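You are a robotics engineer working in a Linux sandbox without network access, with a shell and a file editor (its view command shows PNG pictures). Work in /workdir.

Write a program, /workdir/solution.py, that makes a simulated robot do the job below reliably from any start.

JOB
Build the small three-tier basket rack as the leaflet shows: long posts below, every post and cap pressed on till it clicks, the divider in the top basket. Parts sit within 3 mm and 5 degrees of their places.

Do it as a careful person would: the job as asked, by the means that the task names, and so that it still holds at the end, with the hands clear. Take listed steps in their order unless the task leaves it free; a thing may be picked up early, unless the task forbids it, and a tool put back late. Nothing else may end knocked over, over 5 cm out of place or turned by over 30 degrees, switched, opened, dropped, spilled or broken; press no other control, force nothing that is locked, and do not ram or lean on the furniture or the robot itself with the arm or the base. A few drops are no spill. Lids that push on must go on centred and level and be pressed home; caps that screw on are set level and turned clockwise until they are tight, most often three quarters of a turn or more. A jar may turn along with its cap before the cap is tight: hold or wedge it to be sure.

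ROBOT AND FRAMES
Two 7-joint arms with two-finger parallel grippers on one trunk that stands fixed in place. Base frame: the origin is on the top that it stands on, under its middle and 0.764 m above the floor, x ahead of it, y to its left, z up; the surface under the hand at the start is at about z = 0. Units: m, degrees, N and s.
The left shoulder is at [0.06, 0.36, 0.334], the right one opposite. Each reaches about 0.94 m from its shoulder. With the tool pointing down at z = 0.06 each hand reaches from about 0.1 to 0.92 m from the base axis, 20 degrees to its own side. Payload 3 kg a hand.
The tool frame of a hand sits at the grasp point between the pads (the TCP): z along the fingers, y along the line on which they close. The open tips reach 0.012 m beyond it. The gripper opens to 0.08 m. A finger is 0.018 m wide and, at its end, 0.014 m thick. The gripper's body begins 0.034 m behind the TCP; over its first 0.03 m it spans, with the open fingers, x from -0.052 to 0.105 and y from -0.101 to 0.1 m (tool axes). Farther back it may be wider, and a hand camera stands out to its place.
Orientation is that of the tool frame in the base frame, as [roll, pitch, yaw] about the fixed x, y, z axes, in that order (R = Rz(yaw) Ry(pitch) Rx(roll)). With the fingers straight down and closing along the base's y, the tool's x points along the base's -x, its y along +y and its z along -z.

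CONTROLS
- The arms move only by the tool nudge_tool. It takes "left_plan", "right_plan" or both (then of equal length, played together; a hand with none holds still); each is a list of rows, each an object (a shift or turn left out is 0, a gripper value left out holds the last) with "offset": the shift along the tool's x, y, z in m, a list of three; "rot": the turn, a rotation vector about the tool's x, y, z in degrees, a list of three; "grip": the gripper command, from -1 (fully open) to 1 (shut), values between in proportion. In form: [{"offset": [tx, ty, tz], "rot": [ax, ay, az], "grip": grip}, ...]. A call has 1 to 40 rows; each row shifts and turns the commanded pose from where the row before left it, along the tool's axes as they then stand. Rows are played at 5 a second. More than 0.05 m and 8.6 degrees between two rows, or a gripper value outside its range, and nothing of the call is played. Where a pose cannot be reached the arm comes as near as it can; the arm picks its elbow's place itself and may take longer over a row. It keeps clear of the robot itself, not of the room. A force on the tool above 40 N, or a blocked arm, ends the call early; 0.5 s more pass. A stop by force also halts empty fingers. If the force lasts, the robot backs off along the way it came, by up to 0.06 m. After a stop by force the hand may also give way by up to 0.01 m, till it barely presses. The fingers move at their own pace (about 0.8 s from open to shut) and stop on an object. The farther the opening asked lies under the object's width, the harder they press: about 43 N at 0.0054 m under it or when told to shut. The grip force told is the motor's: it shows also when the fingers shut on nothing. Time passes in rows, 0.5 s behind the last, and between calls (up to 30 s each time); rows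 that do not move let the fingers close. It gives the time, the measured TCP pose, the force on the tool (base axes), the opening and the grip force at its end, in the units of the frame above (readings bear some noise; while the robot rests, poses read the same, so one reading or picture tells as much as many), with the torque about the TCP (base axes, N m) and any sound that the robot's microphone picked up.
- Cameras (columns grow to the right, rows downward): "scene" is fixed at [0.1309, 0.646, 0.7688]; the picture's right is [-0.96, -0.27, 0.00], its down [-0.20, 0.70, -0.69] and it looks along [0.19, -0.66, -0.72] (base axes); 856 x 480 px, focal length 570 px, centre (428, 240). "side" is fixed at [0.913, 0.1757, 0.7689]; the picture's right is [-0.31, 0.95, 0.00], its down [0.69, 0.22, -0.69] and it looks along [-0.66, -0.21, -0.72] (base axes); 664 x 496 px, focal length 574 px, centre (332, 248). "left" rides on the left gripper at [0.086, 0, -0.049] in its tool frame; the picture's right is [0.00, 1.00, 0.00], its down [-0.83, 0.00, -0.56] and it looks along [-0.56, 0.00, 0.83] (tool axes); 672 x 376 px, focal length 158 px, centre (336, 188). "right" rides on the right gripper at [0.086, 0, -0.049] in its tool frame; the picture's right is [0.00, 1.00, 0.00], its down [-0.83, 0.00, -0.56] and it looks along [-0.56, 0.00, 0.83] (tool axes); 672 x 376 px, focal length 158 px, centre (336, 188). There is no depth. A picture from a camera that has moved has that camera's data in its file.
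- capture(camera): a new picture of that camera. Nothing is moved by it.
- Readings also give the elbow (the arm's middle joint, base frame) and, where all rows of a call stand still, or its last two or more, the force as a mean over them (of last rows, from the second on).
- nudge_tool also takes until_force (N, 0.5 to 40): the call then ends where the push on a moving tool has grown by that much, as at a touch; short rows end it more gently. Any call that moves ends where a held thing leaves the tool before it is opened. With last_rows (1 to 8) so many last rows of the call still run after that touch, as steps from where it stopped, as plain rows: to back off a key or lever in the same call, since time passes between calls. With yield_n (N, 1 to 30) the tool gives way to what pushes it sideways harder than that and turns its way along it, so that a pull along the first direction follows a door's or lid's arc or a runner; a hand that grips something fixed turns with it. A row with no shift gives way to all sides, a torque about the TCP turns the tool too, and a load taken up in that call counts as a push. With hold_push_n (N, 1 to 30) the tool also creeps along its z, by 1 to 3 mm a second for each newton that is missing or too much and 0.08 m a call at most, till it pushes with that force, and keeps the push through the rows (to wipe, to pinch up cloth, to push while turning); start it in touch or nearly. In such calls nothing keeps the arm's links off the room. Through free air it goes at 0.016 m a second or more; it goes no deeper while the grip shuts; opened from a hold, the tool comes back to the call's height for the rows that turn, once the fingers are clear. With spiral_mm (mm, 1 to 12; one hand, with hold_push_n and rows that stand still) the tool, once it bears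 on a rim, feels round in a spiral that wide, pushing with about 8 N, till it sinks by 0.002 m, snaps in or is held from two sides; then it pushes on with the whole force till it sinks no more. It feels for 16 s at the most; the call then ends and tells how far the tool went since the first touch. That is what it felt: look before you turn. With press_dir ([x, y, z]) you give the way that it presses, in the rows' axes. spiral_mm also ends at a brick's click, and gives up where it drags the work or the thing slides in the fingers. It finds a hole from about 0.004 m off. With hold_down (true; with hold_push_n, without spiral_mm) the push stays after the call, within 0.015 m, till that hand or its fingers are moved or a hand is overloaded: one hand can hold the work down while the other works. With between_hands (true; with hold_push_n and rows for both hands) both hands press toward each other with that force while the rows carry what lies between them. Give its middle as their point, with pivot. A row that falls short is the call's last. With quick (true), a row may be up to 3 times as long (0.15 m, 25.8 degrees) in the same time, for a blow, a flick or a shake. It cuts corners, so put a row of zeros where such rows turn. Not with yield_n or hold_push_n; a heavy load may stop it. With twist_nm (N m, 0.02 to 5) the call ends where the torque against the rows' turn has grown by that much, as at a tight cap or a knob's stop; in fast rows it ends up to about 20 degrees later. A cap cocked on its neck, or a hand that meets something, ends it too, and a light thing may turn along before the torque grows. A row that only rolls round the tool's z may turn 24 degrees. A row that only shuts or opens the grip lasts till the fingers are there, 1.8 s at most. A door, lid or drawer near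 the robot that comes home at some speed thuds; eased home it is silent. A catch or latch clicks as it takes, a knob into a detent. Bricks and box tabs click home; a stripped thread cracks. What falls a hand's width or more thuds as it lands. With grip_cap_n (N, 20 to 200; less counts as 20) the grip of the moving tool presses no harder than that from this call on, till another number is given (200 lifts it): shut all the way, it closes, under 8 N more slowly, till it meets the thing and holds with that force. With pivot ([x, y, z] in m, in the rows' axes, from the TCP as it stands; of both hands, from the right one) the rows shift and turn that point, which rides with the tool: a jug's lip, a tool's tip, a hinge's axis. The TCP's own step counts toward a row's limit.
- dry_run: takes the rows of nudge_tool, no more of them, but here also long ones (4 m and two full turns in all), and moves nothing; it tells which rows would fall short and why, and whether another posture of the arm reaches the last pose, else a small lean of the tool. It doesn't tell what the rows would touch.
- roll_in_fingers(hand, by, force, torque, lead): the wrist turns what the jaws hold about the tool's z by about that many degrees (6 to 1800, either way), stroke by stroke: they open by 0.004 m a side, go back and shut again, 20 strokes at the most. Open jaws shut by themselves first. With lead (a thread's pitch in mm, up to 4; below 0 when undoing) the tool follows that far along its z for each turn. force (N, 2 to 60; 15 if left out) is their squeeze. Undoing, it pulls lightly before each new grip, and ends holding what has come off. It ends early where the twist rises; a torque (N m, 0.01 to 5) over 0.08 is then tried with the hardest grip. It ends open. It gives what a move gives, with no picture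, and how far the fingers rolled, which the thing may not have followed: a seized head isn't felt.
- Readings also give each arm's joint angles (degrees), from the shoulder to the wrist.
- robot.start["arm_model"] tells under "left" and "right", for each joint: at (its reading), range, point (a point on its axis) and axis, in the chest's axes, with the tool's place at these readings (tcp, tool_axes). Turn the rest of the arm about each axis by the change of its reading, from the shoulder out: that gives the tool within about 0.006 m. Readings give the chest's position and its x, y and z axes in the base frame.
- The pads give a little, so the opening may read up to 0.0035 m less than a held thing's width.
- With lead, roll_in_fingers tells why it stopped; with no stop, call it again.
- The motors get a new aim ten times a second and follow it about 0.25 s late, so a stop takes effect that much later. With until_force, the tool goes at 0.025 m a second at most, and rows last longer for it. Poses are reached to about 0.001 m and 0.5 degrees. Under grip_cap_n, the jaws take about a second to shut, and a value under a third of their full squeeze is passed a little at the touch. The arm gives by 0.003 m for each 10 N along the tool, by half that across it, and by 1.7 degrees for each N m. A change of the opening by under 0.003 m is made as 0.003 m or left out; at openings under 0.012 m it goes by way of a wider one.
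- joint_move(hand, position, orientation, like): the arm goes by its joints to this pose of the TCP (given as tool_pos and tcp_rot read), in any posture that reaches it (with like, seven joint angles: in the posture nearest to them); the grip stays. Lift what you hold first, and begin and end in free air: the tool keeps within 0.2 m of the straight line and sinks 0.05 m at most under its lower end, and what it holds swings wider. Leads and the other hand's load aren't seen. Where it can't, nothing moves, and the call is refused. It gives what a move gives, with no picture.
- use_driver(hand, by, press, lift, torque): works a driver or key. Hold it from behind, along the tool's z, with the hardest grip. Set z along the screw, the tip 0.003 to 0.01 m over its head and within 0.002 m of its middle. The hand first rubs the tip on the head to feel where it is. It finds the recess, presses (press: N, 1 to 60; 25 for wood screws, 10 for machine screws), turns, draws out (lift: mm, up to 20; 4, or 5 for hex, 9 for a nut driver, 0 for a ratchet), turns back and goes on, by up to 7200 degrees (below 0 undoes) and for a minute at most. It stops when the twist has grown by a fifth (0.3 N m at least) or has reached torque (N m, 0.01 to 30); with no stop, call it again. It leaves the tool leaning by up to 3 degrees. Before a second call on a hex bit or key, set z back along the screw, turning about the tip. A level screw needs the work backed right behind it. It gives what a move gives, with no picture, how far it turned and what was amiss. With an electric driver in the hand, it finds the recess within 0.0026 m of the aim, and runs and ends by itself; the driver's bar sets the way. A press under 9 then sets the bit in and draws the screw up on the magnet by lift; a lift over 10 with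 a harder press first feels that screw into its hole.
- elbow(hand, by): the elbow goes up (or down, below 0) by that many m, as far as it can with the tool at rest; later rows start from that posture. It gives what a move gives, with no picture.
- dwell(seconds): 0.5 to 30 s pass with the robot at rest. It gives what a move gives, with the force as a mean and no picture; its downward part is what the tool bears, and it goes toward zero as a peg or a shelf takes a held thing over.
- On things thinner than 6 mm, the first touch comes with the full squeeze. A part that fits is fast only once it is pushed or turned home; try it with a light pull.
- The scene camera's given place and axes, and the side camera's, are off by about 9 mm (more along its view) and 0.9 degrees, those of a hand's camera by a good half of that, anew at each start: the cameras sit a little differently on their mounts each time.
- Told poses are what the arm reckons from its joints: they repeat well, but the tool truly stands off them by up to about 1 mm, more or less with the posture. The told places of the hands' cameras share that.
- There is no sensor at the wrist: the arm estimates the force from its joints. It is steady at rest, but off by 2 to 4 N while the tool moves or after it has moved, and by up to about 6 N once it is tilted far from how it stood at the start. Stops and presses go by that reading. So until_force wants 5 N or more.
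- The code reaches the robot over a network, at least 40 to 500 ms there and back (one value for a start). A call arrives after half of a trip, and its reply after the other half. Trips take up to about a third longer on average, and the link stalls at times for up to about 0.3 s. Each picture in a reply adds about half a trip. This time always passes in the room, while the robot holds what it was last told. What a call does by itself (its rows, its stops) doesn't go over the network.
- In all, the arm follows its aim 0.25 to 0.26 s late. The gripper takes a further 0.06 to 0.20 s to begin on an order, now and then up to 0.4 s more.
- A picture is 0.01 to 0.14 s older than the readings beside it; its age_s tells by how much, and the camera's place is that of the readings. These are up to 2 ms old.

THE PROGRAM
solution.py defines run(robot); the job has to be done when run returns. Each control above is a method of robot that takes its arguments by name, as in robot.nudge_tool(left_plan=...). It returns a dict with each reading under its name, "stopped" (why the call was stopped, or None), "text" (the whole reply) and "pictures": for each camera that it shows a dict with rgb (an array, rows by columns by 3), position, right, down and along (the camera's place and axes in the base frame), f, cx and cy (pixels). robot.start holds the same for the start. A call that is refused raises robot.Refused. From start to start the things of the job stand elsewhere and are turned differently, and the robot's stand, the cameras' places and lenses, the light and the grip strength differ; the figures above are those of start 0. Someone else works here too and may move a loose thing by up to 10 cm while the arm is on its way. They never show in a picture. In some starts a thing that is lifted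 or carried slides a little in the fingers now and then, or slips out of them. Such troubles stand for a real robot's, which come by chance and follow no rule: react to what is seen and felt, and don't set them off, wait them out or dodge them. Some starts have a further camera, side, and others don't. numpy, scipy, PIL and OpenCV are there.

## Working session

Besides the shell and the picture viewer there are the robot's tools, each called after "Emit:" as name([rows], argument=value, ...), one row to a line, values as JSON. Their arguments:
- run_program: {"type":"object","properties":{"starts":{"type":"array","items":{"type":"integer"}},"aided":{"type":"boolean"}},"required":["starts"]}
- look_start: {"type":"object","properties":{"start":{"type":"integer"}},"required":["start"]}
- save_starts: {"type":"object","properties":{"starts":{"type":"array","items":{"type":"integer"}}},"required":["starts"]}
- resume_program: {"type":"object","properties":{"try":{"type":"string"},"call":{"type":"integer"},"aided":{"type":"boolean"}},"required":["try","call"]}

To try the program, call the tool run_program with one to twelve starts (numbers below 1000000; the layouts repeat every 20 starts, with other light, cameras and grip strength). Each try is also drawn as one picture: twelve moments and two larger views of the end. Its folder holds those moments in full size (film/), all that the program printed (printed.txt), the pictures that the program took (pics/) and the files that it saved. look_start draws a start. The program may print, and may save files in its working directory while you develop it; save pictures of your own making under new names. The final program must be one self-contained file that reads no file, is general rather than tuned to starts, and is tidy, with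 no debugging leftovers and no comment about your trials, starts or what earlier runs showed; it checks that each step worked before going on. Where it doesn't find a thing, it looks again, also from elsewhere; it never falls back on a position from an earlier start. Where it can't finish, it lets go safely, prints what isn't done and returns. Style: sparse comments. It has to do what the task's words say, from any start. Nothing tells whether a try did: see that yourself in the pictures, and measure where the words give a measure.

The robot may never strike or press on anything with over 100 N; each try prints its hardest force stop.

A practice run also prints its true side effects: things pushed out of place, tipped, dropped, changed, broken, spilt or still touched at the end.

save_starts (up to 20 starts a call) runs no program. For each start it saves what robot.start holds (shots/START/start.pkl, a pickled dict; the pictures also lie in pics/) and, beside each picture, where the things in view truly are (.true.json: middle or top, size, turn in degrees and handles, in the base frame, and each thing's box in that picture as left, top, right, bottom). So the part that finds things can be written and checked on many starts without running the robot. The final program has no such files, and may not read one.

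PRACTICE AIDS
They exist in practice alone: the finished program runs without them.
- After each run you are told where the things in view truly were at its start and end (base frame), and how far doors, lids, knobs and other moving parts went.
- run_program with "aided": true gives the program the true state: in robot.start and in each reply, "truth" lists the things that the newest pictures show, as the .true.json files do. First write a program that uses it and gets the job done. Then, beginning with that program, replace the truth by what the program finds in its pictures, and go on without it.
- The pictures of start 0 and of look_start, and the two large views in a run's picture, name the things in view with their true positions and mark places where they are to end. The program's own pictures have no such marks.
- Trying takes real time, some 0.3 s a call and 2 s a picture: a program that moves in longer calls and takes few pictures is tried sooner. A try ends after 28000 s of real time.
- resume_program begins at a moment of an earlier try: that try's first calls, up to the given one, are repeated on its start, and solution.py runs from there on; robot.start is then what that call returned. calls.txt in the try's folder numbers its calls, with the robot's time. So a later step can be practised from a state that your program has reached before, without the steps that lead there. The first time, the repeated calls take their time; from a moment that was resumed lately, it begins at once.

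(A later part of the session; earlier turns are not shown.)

```bash
cd /workdir && ls && wc -l src/*.py && cat mk.sh cfg.py inj.py inj2.py tail.py
```

```text
__pycache__
base.py
c1.py
cfg.py
dev.py
e1.py
e2.py
e3.py
e4.py
ed.py
exp.py
fa.py
fb.py
geo.py
inj.py
inj2.py
k0.npy
lg.py
mk.sh
mont.py
p1.py
p2.py
p3.py
p_edit1.py
p_edit2.py
p_edit3.py
p_edit4.py
p_edit5.py
pics
res.py
runs
sh.sh
sh_.py
shots
sl.py
snaps.py
snaps2.py
solution.py
src
src_bak_ctx5
src_bak_ctx6
start0
state.txt
summ.py
sv.py
t1.py
t2.py
t3.py
t4.py
t4b.py
t5.py
t6.py
t7.py
t8.py
tail.py
u1.py
u10.py
u11.py
u12.py
u13.py
u14.py
u15.py
u16.py
u2.py
u3.py
u4.py
u5.py
u6.py
u7.py
u8.py
u9.py
v
w1.py
w2.py
w3.py
wr.py
x0.npy
x1.py
x2.py
x3.py
x4.py
x5.py
x6.py
x7.py
x8.py
y1.py
y2.py
y3.py
y4.py
y5.py
z1.py
z2.py
z2a.txt
z2b.txt
z3.py
z4.py
z5.py
z6.py
  214 src/a_model.py
  239 src/b_vision.py
  267 src/c_find.py
  218 src/d_arm.py
  405 src/e_plan.py
  540 src/f_job.py
 1883 total
#!/bin/sh
cd /workdir; cat src/*.py tail.py $@ > solution.py; python3 -m py_compile solution.py && echo built
DROPS = {('cap', True): (1,), ('long post', False): (1, 3)}
FORCE_DRAGS = 2
STOP = lambda j: len(j.world.to_do) < 6
_S['limit'] = 950

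# ---- development only: let the held part go somewhere on its way
_rng = np.random.default_rng(); _D = {'rows': None}
_call1 = Link.call
def _dropping(self, control, **k):
    j = _S['job']
    key = j and j.arm and f'{j.arm.name}_plan'
    if control != 'nudge_tool' or not j or not j.held or _D['rows'] is None or key not in k or 'until_force' in k or not j.gripped():
        return _call1(self, control, **k)
    rows = k[key]
    if len(rows) <= _D['rows']:
        _D['rows'] -= len(rows); return _call1(self, control, **k)
    n = _D['rows']; _D['rows'] = None
    rows = [dict(r) for r in rows[:n + 3]]; rows[n]['grip'] = float(1 - (GRIPPED[j.held.kind] + 0.012) / 0.04)
    log(f'  note INJECT {j.held.kind}')
    _call1(self, control, **{key: rows})
    self.reply = dict(_call1(self, control, **{key: [{'grip': 1.0}]}), stopped='the held thing left the tool')
    return self.reply
Link.call = _dropping

# ---- development only: which carries are dropped, and the truth beside the estimates
_N = {'long post': 'long post', 'short post': 'short post', 'post cap': 'cap', 'small basket': 'basket', 'basket divider': 'divider', 'small footed basket': 'footed basket'}
_T = {'last': [], 'count': Counter(), 'dragged': 0}
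_look2 = Arm.look
def _look3(self):
    v = _look2(self)
    if v.truth: _T['last'] = v.truth
    return v
Arm.look = _look3
def _true(j, part):
    c = [t for t in _T['last'] if _N.get(t['name']) == part.kind]
    if not c: return ''
    t = min(c, key=lambda t: np.linalg.norm(np.array(t['centre']) - part.middle))
    return f"est {_mm(part.middle)} axis {part.T[:3, 2].round(2)} true {_mm(t['centre'])} " + str({k: v for k, v in t.items() if k not in ('name', 'centre', 'box', 'size', 'foot_top_z', 'handles')})[:150]
_take2 = Job.take
def _take3(j, move):
    stray = move.part.fallen
    _take2(j, move)
    if stray: log('  note gripped', round(j.arm.opening * 1000, 1), 'as', _d(j.hold, np.eye(4)))
    else:
        key = (move.part.kind, move.spot is not None); _T['count'][key] += 1
        if _T['count'][key] in DROPS.get(key, ()): _D['rows'] = int(_rng.integers(1, 16))
Job.take = _take3
_app = Job.approach
def _app2(j, move):
    try: return _app(j, move)
    finally:
        if move.part.fallen: log('  truth', _true(j, move.part))
Job.approach = _app2
_lie = Job.check_lie
def _lie2(j, part, u):
    try: return _lie(j, part, u)
    finally:
        if u: log('  truth', _true(j, part))
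Job.check_lie = _lie2
_choose = Job.choose
def _choose2(j):
    w = j.world; t = _time.process_time()
    if STOP(j): raise RuntimeError('development stop')
    for p in w.loose:
        if p.fallen and _T['dragged'] < FORCE_DRAGS and not getattr(p, 'dragged', 0):
            p.dragged = 1; room = w.room(p); s = w.slides
            w.slides = lambda r, q: [x for x in s(r, q) if np.linalg.norm(x) > 0.03]
            m = w.dragging_move(room, p, grasps(p, True)); del w.slides
            if m: _T['dragged'] += 1; return m
    m = _choose(j); log(f'  planned in {_time.process_time() - t:.0f} s'); return m
Job.choose = _choose2

# ---- development logging (not part of the final program)
import pickle, traceback, time as _time
np.set_printoptions(precision=2, suppress=True, linewidth=200)
_log = []; _views = []; _S = {'n': 0, 'job': None}
def log(*a):
    with open('log.txt', 'a') as f: print(*a, file=f)
def _mm(v): return np.round(np.asarray(v) * 1000, 1)
def _d(A, B):
    d = difference(A, B); return np.r_[d[:3] * 1000, np.degrees(d[3:])].round(1)
_call = Link.call
def call(self, control, **k):
    r = _call(self, control, **k); _S['n'] += 1
    if r['time'] > _S.get('limit', 2000): raise RuntimeError('development time limit')
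    h = k.get('hand') or ('left' if 'left_plan' in k else 'right' if 'right_plan' in k or not (_S['job'] and getattr(_S['job'], 'arm', None)) else _S['job'].arm.name)
    odd = [l for l in r['text'].splitlines() if ':' not in l or not (l.startswith(('left_', 'right_', 'chest', 'time', 'truth', 'things')))]
    odd = [l for l in odd if 'joints allow' not in l]
    log(f"  #{_S['n']} t{r['time']:.0f} {h[0]}{len(k.get(h + '_plan', [])) or control} {_mm(r[h + '_tool_pos'])} F{np.round(r[h + '_ft_force'], 1)} w{r[h + '_gripper_width'] * 1000:.1f}",
        f"u{k['until_force']}" if 'until_force' in k else '', np.round(r[h + '_joint angles']).astype(int) if (len(k.get(h + '_plan', [])) > 8 or control != 'nudge_tool') and 'until_force' not in k else '', ' | '.join(odd)[:200])
    return r
Link.call = call
_look = Arm.look
def look(self):
    b = self.bias.copy(); rob = self.link.robot; cap = rob.capture; got = []
    class P:
        def capture(s, **k): got.append(cap(**k)); return got[0]
    self.link.robot = P()
    try: v = _look(self)
    finally: self.link.robot = rob
    _S['n'] += 1; v.n = _S['n']; v.hand = self.name; v.truth = got[0].get('truth'); v.opening = self.opening; _S['view'] = v
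    log(f"  #{_S['n']} look {self.name} bias{_mm(self.bias)}")
    return v
Arm.look = look
def _snap(tag):
    j = _S['job']; v = _S.get('view')
    if v is None or j.world.board is None: return
    rec = dict(tag=tag, n=v.n, hand=v.hand, opening=v.opening, seat=v.camera.seat.copy(), wood=v.camera.wood, truth=v.truth, told=v.told,
               parts=[(p.kind, p.T.copy(), 'rack' if p in j.world.rack else 'held' if p is j.held else 'loose') for p in j.world.parts],
               extra=[{k: x for k, x in vars(p).items() if k not in ('kind', 'T', 'shape', 'sightings')} for p in j.world.parts],
               arms=[dict({k: x for k, x in vars(a).items() if k not in ('link', 'camera')}, camera=dict(vars(a.camera))) for a in j.world.arms], arm=j.arm and j.arm.name,
               board=dict(vars(j.world.board)), to_do=[(k, list(T)) for k, T in j.world.to_do], hold=j.hold, calls=_S['n'], holders=j.world.holders)
    with open('snaps.pkl', 'ab') as f: pickle.dump(rec, f)
def restore(robot, rec):
    j = Job.__new__(Job); j.link = Link(robot); arms = []; _S['job'] = j; _S['n'] = rec['calls']
    j.link.call('dwell', seconds=0.5)
    for d in rec['arms']:
        a = Arm.__new__(Arm); vars(a).update(d); a.link = j.link; a.camera = Camera(); vars(a.camera).update(d['camera']); arms.append(a)
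        if a.aim is None: a.aim = a.T
    w = j.world = World(arms); w.board = Board.__new__(Board); vars(w.board).update(rec['board']); w.to_do = rec['to_do']; w.holders = rec['holders']
    j.held = j.helper = j.trying = None; j.tours = 2; j.side_moves = Counter(); j.errand = False; j.grasped = j.hold = rec['hold']; j.arm = {a.name: a for a in arms}.get(rec['arm'])
    for (k, T, where), extra in zip(rec['parts'], rec['extra']):
        p = Part(k, T); vars(p).update(extra); (w.rack if where == 'rack' else w.loose).append(p)
        if where == 'held': j.held = p
    return j
def _wrap(name, after=None):
    f = getattr(Job, name)
    def g(self, *a, **k):
        _S['job'] = self; t = _time.process_time()
        info = ''
        if a and isinstance(a[0], Move):
            m = a[0]; T = m.part.T @ m.grasp.T
            info = f'{m.part.kind} {_mm(m.part.middle)} {m.arm.name} cost {m.cost:.1f} yaw {np.degrees(np.arctan2(-T[0, 1], T[1, 1])):.0f} pitch {np.degrees(np.arcsin(T[2, 0])):.0f} lean {lean(m.part.T):.0f} open {m.grasp.opening * 1000:.0f}' + (f' spot {_mm(m.spot[:3, 3])} lean {lean(m.spot):.0f}' if m.spot is not None else '')
        if name != 'sight': log(f'{name} {info}')
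        hold = self.hold
        try: r = f(self, *a, **k)
        except Trouble as e:
            log(f'TROUBLE in {name}: {e}'); _snap(name + ' trouble'); raise
        if after: after(self, hold, r)
        _snap(name)
        return r
    setattr(Job, name, g)
_jlook = Job.look
def jlook(j):
    hold = j.hold; v = _jlook(j)
    if j.held: log(f'  sight hold change {_d(j.hold, hold)}'); _snap('sight')
    return v
Job.look = jlook
_track = Job.track_rack
def track(j, views, *a, **k):
    r = _track(j, views, *a, **k); T = j.world.rack[0].T
    log(f'  rack {_mm(T[:3, 3])} {heading(T):.1f} lean {lean(T):.1f} share {r:.2f} views {len(views)}'); return r
Job.track_rack = track
def _mounted(j, *_):
    p = j.world.rack[-1]; log('  mounted', p.kind, 'clicked', p.clicked, f'rack {_mm(j.world.rack[0].T[:3, 3])} {heading(j.world.rack[0].T):.1f}')
_adopt = Job.adopt
def adopt(j, part):
    kind, slots = j.world.to_do[0]
    if kind == part.kind and slots and np.linalg.norm((part.middle - j.world.rack[0].middle)[:2]) < 0.115: log('  note adopt', kind, 'apart', min(round(1000 * apart(kind, j.world.rack[0].T @ T, part.T), 1) for T in slots), _d(part.T, j.world.rack[0].T @ slots[0])[:5])
    return _adopt(j, part)
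Job.adopt = adopt
def _lies(j, *_):
    log('  note lies', [(p.kind, _mm(p.middle).round().astype(int).tolist(), round(lean(p.T))) for p in j.world.loose if p.sightings or lean(p.T) > 5])
def _listed(j, *_):
    log('  parts', [(p.kind, _mm(p.middle).round().astype(int).tolist(), round(lean(p.T))) for p in j.world.loose], 'missing', j.world.missing())
for _n, _a in (('first_survey', None), ('update', None), ('find', _listed), ('take', None), ('put_down', None), ('mount', _mounted), ('let_go', None), ('back_off', None), ('press_pair', None), ('drag', None), ('check_lie', _lies), ('recheck', None)):
    if hasattr(Job, _n): _wrap(_n, _a)
_run = run
def run(robot):
    try: experiment(restore(robot, pickle.loads(STATE))) if 'STATE' in globals() else _run(robot)
    except Exception:
        log(traceback.format_exc()); print(traceback.format_exc()[-600:])
    print('cpu', round(_time.process_time()), 'calls', _S['n'])
```

```bash
cd /workdir && cat src/a_model.py src/d_arm.py
```

```text
"""Builds the three-tier basket rack: posts, baskets, caps and divider, guided by the hand cameras."""
from collections import Counter, namedtuple
from itertools import product

import cv2
import numpy as np
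from scipy import ndimage, optimize
from scipy.spatial import ConvexHull, cKDTree
from scipy.spatial.transform import Rotation

# Sizes of the parts (m). A basket's origin is the middle of its rim's top, x along its length;
# the others have theirs in the middle of their foot.
BOARD_Z = 0.009
RIM = (0.100, 0.068)
MOUTH = (0.0914, 0.0595, 0.0324)
CORNERS = [(x, y) for x in (-0.087, 0.087) for y in (-0.055, 0.055)]
BASKET_HEIGHT, FOOTED_HEIGHT, BOSS, FLOOR = 0.046, 0.051, 0.012, 0.0025
WALL_SLOPE = 11.0
PEG, SPIGOT, PEG_RADIUS, CHAMFER = 0.012, 0.024, 0.0048, 0.0015
LENGTH = {'long post': 0.102, 'short post': 0.082, 'cap': 0.022, 'divider': 0.052}
RADIUS = {'long post': 0.008, 'short post': 0.008, 'cap': 0.0095}
ROUND = tuple(RADIUS)
KIT = {'footed basket': 1, 'basket': 2, 'long post': 4, 'short post': 4, 'cap': 4, 'divider': 1}
UP = np.array([0.0, 0.0, 1.0])


class Trouble(Exception):
    """A step did not work out; the job looks again and goes on from what it finds."""


def turn(axis, degrees):
    return Rotation.from_euler(axis, degrees, degrees=True).as_matrix()


def pose(position=(0, 0, 0), rotation=np.eye(3)):
    T = np.eye(4)
    T[:3, :3], T[:3, 3] = rotation, position
    return T


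def inverse(T):
    return np.linalg.inv(T)


def apply(T, points):
    return np.asarray(points) @ T[:3, :3].T + T[:3, 3]


def shifted(T, by):
    return pose(T[:3, 3] + by, T[:3, :3])


def raised(T, by):
    return shifted(T, UP * by)


def difference(A, B):
    """Shift and rotation vector (rad) that take B to A."""
    return np.r_[A[:3, 3] - B[:3, 3], Rotation.from_matrix(A[:3, :3] @ B[:3, :3].T).as_rotvec()]


def displaced(T, step):
    return pose(T[:3, 3] + step[:3], Rotation.from_rotvec(step[3:]).as_matrix() @ T[:3, :3])


def lean(T):
    return np.degrees(np.arccos(np.clip(T[2, 2], -1, 1)))


def heading(T):
    return np.degrees(np.arctan2(T[1, 0], T[0, 0]))


def unit(v):
    return v / (np.linalg.norm(v, axis=-1, keepdims=True) + 1e-12)


def pointing(yaw, pitch=0.0, roll=0.0):
    """Tool axes: fingers down, then leant about the closing line (pitch) and across it (roll)."""
    return turn('z', yaw) @ turn('y', pitch) @ turn('x', roll) @ np.diag([-1.0, 1.0, -1.0])


def upright(tool, up=UP):
    """A frame at the tool with z along up and y along the closing line."""
    x = unit(np.cross(tool[:3, 1], up))
    return pose(tool[:3, 3], np.array([x, np.cross(up, x), up]).T)


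class Solid:
    """A convex piece: its faces, and points along its edges with the two faces that meet there."""

    def __init__(self, vertices, spacing=0.002):
        vertices = np.asarray(vertices, float)
        hull = ConvexHull(vertices)
        self.vertices = vertices[hull.vertices]
        self.faces = hull.equations[np.unique(hull.equations.round(5), axis=0, return_index=True)[1]]
        self.centre = (vertices.min(0) + vertices.max(0)) / 2
        self.radius = np.linalg.norm(vertices - self.centre, axis=1).max()
        rows = []
        for i, (corners, others) in enumerate(zip(hull.simplices, hull.neighbors)):
            for k, j in enumerate(others):
                first, second = hull.equations[i, :3], hull.equations[j, :3]
                if j > i and first @ second < 0.9999:
                    a, b = vertices[np.delete(corners, k)]
                    rows += [np.r_[p, step, first, second] for p, step in along(a, b, spacing)]
        self.edges = np.array(rows).reshape(-1, 4, 3)

    def entry(self, eye, rays):
        """How far along each ray it is entered (in ray lengths); inf for a miss."""
        out = np.full(len(rays), np.inf)
        near = np.linalg.norm(np.cross(unit(rays), self.centre - eye), axis=1) < self.radius
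        if near.any():
            rate = rays[near] @ self.faces[:, :3].T
            t = -(self.faces[:, :3] @ eye + self.faces[:, 3]) / np.where(abs(rate) < 1e-12, 1e-12, rate)
            enter, leave = np.where(rate < 0, t, 0).max(1), np.where(rate >= 0, t, np.inf).min(1)
            out[near] = np.where(enter < leave, enter, np.inf)
        return out


def along(a, b, spacing):
    n = int(np.ceil(np.linalg.norm(b - a) / spacing))
    return [(a + (b - a) * (i + 0.5) / n, (b - a) / n) for i in range(n)]


def lathe(profile, x=0.0, y=0.0, sides=32):
    angles = np.arange(sides) * 2 * np.pi / sides
    return [(x + r * np.cos(a), y + r * np.sin(a), z) for r, z in profile for a in angles]


def octagon(a, b, cut, z):
    half = [(a, b - cut), (a - cut, b), (cut - a, b), (-a, b - cut)]
    return [(s * x, s * y, z) for s in (1, -1) for x, y in half]


def box(low, high):
    return [(x, y, z) for x in (low[0], high[0]) for y in (low[1], high[1]) for z in (low[2], high[2])]


def pin(z, top, x=0.0, y=0.0):
    return Solid(lathe([(PEG_RADIUS, z), (PEG_RADIUS, top - 0.0015), (PEG_RADIUS - 0.0012, top)], x, y))


class Shape:
    def __init__(self, kind):
        self.pink = 'basket' in kind
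        self.creases = np.zeros((0, 3, 3))
        if self.pink:
            rim = [(0.0101, 0.0), (0.0126, -0.002), (0.0126, -0.0072)]
            self.solids = [Solid([p for c in CORNERS for p in lathe(rim, *c)], 0.003),
                           Solid(octagon(0.0945, 0.0622, 0.0338, -0.002)
                                 + octagon(0.0857, 0.0537, 0.027, -0.0454), 0.004)]
            if kind == 'footed basket':
                self.solids += [pin(0, PEG, *c) for c in CORNERS]
            mouth = np.array(octagon(*MOUTH, 0.0))
            self.creases = np.array([(*e, UP) for a, b in zip(mouth, np.roll(mouth, -1, 0))
                                     for e in along(a, b, 0.003)[1:-1]])
            self.height = FOOTED_HEIGHT if kind == 'footed basket' else BASKET_HEIGHT
        elif kind == 'cap':
            dome = [(RADIUS[kind] * np.cos(a), 0.0140 + 0.008 * np.sin(a)) for a in np.radians([0, 20, 40, 60, 80])]
            self.solids = [Solid(lathe([(RADIUS[kind], 0)] + dome, sides=24))]
        elif kind == 'divider':
            self.solids = [Solid([(s * x, y, z) for x, z in outline for s in (-1, 1) for y in (-0.0015, 0.0015)])
                           for outline in ([(0.049, 0), (0.056, 0.040)], [(0.017, 0.040), (0.013, LENGTH[kind])])]
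        else:
            shoulder = LENGTH[kind] - SPIGOT
            self.solids = [Solid(lathe([(RADIUS[kind], 0), (RADIUS[kind], shoulder)])), pin(shoulder, LENGTH[kind])]
        self.vertices = np.vstack([s.vertices for s in self.solids])
        skin = np.vstack([s.edges[:, 0] for s in self.solids] + [self.creases[:, 0], self.vertices])
        self.skin = skin[np.unique((skin / 0.004).round(), axis=0, return_index=True)[1]]


SHAPES = {kind: Shape(kind) for kind in KIT}


class Part:
    def __init__(self, kind, T):
        self.kind, self.shape, self.T = kind, SHAPES[kind], T
        self.clicked, self.presses, self.cleared_at, self.sightings = False, 0, None, []

    @property
    def middle(self):
        return apply(self.T, (self.shape.vertices.min(0) + self.shape.vertices.max(0)) / 2)

    @property
    def fallen(self):
        return self.kind in ROUND and lean(self.T) > 25

    @property
    def hulls(self):
        return [apply(self.T, solid.vertices) for solid in self.shape.solids]

    @property
    def span(self):
        z = apply(self.T, self.shape.vertices)[:, 2]
        return z.min(), z.max()

    def covers(self, points):
        """Whether the points lie over or under this basket."""
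        return self.shape.pink & (abs(apply(inverse(self.T), points)[..., :2]) < RIM).all(-1)


HAND = [((-0.020, -0.101, -0.060), (0.020, 0.101, -0.034)), ((-0.033, -0.104, -0.130), (0.033, 0.104, -0.058)),
        ((-0.053, -0.018, -0.086), (-0.025, 0.018, -0.043)), ((0.064, -0.022, -0.105), (0.114, 0.022, -0.046)),
        ((0.025, -0.008, -0.102), (0.070, 0.008, -0.068)), ((-0.045, -0.090, -0.160), (0.045, 0.045, -0.100))]
HAND_CORNERS = np.vstack([box(*b) for b in HAND])
TIPS = np.array(box((-0.0095, 0, -0.007), (0.0095, 0, 0.012)))


def finger_boxes(opening):
    h = opening / 2
    one = [((-0.0095, h, -0.007), (0.0095, h + 0.0145, 0.012)), ((-0.010, h + 0.009, -0.015), (0.010, h + 0.021, -0.007)),
           ((-0.013, h + 0.011, -0.036), (0.013, h + 0.027, -0.015))]
    return one + [((a[0], -b[1], a[2]), (b[0], -a[1], b[2])) for a, b in one]


class Arm:
    def __init__(self, link, name):
        self.link, self.name = link, name
        self.side = 1 if name == 'left' else -1
        self.camera = Camera()
        start = link.reply
        model = start['arm_model'][name]
        chest = pose(start['chest position'], np.array(start['chest axes']).T)
        self.zero, self.range = np.array(model['at']), np.array(model['range'])
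        # The robot stops short of a straight elbow.
        self.range[3, 0] = 24
        self.points, self.axes = apply(chest, model['point']), unit(np.array(model['axis']) @ chest[:3, :3].T)
        self.tip = chest @ pose(model['tcp'], np.array(model['tool_axes']).T)
        self.bias = np.zeros(3)
        self.aim = self.T

    def reading(self, key):
        return self.link.reply[f'{self.name}_{key}']

    @property
    def T(self):
        return pose(self.bias + self.reading('tool_pos'), turn('xyz', self.reading('tcp_rot')))

    @property
    def joints(self):
        return np.array(self.reading('joint angles'))

    @property
    def opening(self):
        return self.reading('gripper_width')

    @property
    def push(self):
        return self.reading('ft_force')[2]

    def forward(self, q):
        """Joint points, joint axes and tool poses for many postures at once."""
        R, p = np.tile(np.eye(3), (len(q), 1, 1)), np.zeros((len(q), 3))
        points, axes = [], []
        for point, axis, angle in zip(self.points, self.axes, np.radians(q - self.zero).T):
            points.append(R @ point + p)
            axes.append(R @ axis)
            R = R @ Rotation.from_rotvec(angle[:, None] * axis).as_matrix()
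            p = points[-1] - R @ point
        return np.stack(points, 1), np.stack(axes, 1), R @ self.tip[:3, 3] + p, R @ self.tip[:3, :3]

    def solve(self, poses, seed=None):
        """Elbow-up postures for many tool poses, the joints' points and axes, and the room (degrees) to the stops."""
        poses = np.asarray(poses)
        q = np.tile([0.0, -10.0, 0.0, 135.0, 0.0, 55.0, 0.0], (len(poses), 1))
        outward = poses[:, :3, 3] - 0.2 * poses[:, :3, 2] - self.points[0]
        bearing = np.degrees(np.arctan2(outward[:, 1], outward[:, 0]))
        q[:, 0], q[:, 2] = -self.side * 0.75 * bearing, -self.side * 0.25 * bearing
        yaw = np.degrees(np.arctan2(-poses[:, 0, 1], poses[:, 1, 1]))
        middle = self.range[6].mean()
        q[:, 6] = (self.side * (yaw - bearing) - middle + 180) % 360 - 180 + middle
        if seed is not None:
            q[:] = seed
        for _ in range(12):
            points, axes, p, R = self.forward(q)
            error = np.c_[poses[:, :3, 3] - p,
                          0.3 * Rotation.from_matrix(poses[:, :3, :3] @ R.transpose(0, 2, 1)).as_rotvec()]
            J = np.concatenate([np.cross(axes, p[:, None] - points), 0.3 * axes], 2)
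            step = J @ np.linalg.solve(J.transpose(0, 2, 1) @ J + 1e-4 * np.eye(6), error[..., None])
            q += np.clip(np.degrees(step[..., 0]), -20, 20)
        room = np.minimum(q - self.range[:, 0], self.range[:, 1] - q).min(1)
        return q, points, axes, np.where(np.linalg.norm(error, axis=1) < 0.002, room, -90.0)

    def balls(self, joints, axes):
        """The middles of balls that cover the wrist and the forearm, whose end juts out to the inner side."""
        wrist, back, inward = joints[:, 4], joints[:, 3] - joints[:, 4], -self.side * axes[:, 5]
        heel = joints[:, 6] + axes[:, 6] * ((wrist - joints[:, 6]) * axes[:, 6]).sum(1, keepdims=True)
        forearm = [(0, 0), (0, 0.04), (0, 0.08), (0.18, 0.065), (0.18, 0.02), (0.36, 0.035), (0.55, 0), (0.75, 0), (1, 0)]
        return np.stack([wrist + back * s + inward * d for s, d in forearm]
                        + [(wrist + heel) / 2, heel, (heel + joints[:, 6]) / 2, joints[:, 6]], 1)

    def skin(self, T):
        """Points on the hand, the wrist and the forearm, with the tool at T."""
        ball = np.array(lathe([(0.06 * np.cos(a), 0.06 * np.sin(a)) for a in np.linspace(-1.3, 1.3, 7)], sides=14))
        hand = np.vstack([Solid(box(*b), 0.01).edges[:, 0] for b in HAND])
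        return np.vstack([apply(T, hand)] + [ball + middle for middle in self.balls(*self.solve([T])[1:3])[0]])

    def between(self, A, B):
        """Tool poses from A to B, turning about the vertical the way that the wrist allows."""
        twist = Rotation.from_matrix(B[:3, :3] @ A[:3, :3].T).as_quat()
        yaw = (np.degrees(2 * np.arctan2(twist[2], twist[3])) + 180) % 360 - 180
        if abs(yaw) > 20:
            q = self.solve([A, B])[0]
            wanted = self.side * (q[1] - q[0]) @ np.array([-1, 0, -1, 0, 0, 0, 1])
            yaw += 360 * round((wanted - yaw) / 360)
        rest = Rotation.from_matrix(turn('z', -yaw) @ B[:3, :3] @ A[:3, :3].T).as_rotvec()
        shift = B[:3, 3] - A[:3, 3]
        n = int(max(np.linalg.norm(shift) / 0.035, (abs(yaw) + np.degrees(np.linalg.norm(rest))) / 8)) + 1
        return [pose(A[:3, 3] + shift * s, turn('z', yaw * s) @ Rotation.from_rotvec(rest * s).as_matrix() @ A[:3, :3])
                for s in np.arange(1, n + 1) / n]

    def rows(self, poses):
        rows = []
        for A, B in zip([self.aim] + poses, poses):
            step = inverse(A) @ B
            rows.append({'offset': step[:3, 3].tolist(),
                         'rot': Rotation.from_matrix(step[:3, :3]).as_rotvec(degrees=True).tolist()})
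        return rows

    def play(self, poses, opening=None, **options):
        """Runs through the poses; False where the arm was stopped."""
        start = self.aim
        for i in range(0, len(poses), 40):
            rows = self.rows(poses[i:i + 40])
            if opening is not None:
                rows[0]['grip'] = float(np.clip(1 - opening / 0.04, -1, 1))
            reply = self.link.call('nudge_tool', **{f'{self.name}_plan': rows}, **options)
            self.aim = poses[i:i + 40][-1]
            if 'leant on' in reply['text'] and poses[-1][2, 3] <= start[2, 3]:
                self.aim = self.T
                raise Trouble(f'the {self.name} arm touched something')
            if reply['stopped']:
                self.aim = self.T
                return False
        return True

    def line(self, goal, step=0.035, **options):
        error = difference(goal, self.aim)
        n = int(max(np.linalg.norm(error[:3]) / step, np.degrees(np.linalg.norm(error[3:])) / 8)) + 1
        return self.play([displaced(self.aim, error * s) for s in np.arange(1, n + 1) / n], **options)

    def move(self, goal, **options):
        """Moves straight through free air."""
        if not self.play(self.between(self.aim, goal) + [goal], **options):
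            raise Trouble(f'{self.name} arm: {self.link.reply["stopped"]}')
        error = difference(goal, self.T)
        if np.linalg.norm(error[:3]) > 0.003 or np.linalg.norm(error[3:]) > 0.02:
            self.aim = self.T
            if np.linalg.norm(error[:3]) > 0.015 or np.linalg.norm(error[3:]) > 0.1 or not self.line(goal):
                raise Trouble(f'the {self.name} arm falls short')

    def cross(self, goal, **options):
        """A long move, in stages; the elbow wanders on the way and is brought back after each."""
        poses = self.between(self.aim, goal)
        changes = abs(np.diff(self.solve([self.aim] + poses)[0][:, :6], axis=0)).max(1)
        effort = np.cumsum(np.clip(changes / 40, 1 / 14, 0.5))
        for end in np.linspace(0, effort[-1], int(effort[-1]) + 2)[1:]:
            self.move(poses[np.searchsorted(effort, end)], **options)
            self.take_posture(self.solve([self.T])[0][0])

    def take_posture(self, joints):
        """Swings the elbow to where the plans expect it, if the robot finds a way there."""
        if abs(joints - self.joints).max() > 8:
            try:
                reply = self.link.call('joint_move', hand=self.name, position=list(self.reading('tool_pos')),
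                                       orientation=list(self.reading('tcp_rot')), like=list(map(float, joints)))
            except self.link.robot.Refused:
                return
            self.aim = self.T
            if reply['stopped']:
                raise Trouble(f'{self.name} arm: {reply["stopped"]}')

    def settle(self, goal, within):
        """Steers to the goal, making up for the joints' friction."""
        free = self.push
        for gain in (1.0, 1.0, 0.8, 0.6, 0.8, 0.6, 0.8):
            error = difference(goal, self.T)
            if np.linalg.norm(error * (1, 1, 0.4, 0.05, 0.05, 0.05)) < within:
                break
            if not self.line(displaced(self.aim, error * gain), step=0.015) or self.push > free + 8:
                raise Trouble(f'the {self.name} hand met something')

    def sink(self, depth, force, step=0.004):
        """Goes straight down till it meets that force; False if it does."""
        return self.line(raised(self.aim, -depth), step=step, until_force=force)

    def descend(self, z):
        """Goes straight down to that height; False if something is in the way, felt twice."""
        return self.sink(self.aim[2, 3] - z, 9) or self.sink(self.aim[2, 3] - z, 6, step=0.002)

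    def rise(self, height, step=0.012):
        goal = raised(self.aim, height)
        if not any(self.line(goal, step=step) for _ in range(3)):
            raise Trouble(f'the {self.name} hand is caught')

    def ease(self):
        """Takes the push off without leaving the spot."""
        self.line(displaced(self.aim, difference(self.T, self.aim) * 0.9), step=0.02)

    def press(self, most, travel):
        """Pushes straight down, harder and harder, till there is a click; False if none comes."""
        start, clicks = self.T, self.link.clicks
        while self.link.clicks == clicks and self.push < most and self.T[2, 3] > start[2, 3] - travel:
            # The arm gives sideways under load, which would tip the rack.
            steady = displaced(self.aim, difference(start, self.T) * (1, 1, 0, 1, 1, 1))
            if not self.line(raised(steady, -0.0014 if self.push < most - 8 else -0.0008)):
                break
        return self.link.clicks > clicks

    def grip(self, opening):
        return self.play([self.aim], opening)

    def look(self):
        """Takes a picture, and from then on reckons the tool's place as the camera does."""
        view = View(self.link.robot.capture(camera=self.name)['pictures'][self.name], self.camera, self.opening)
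        change = view.tool[:3, 3] - self.T[:3, 3]
        self.bias, self.aim = self.bias + change, shifted(self.aim, change)
        return view


class Link:
    """The robot, its latest readings, and the clicks it has heard."""

    def __init__(self, robot):
        self.robot, self.reply, self.clicks = robot, robot.start, 0

    def call(self, control, **arguments):
        self.reply = getattr(self.robot, control)(**arguments)
        self.clicks += any(line.startswith('heard') and ('snap' in line or 'click' in line)
                           for line in self.reply['text'].splitlines())
        return self.reply
```

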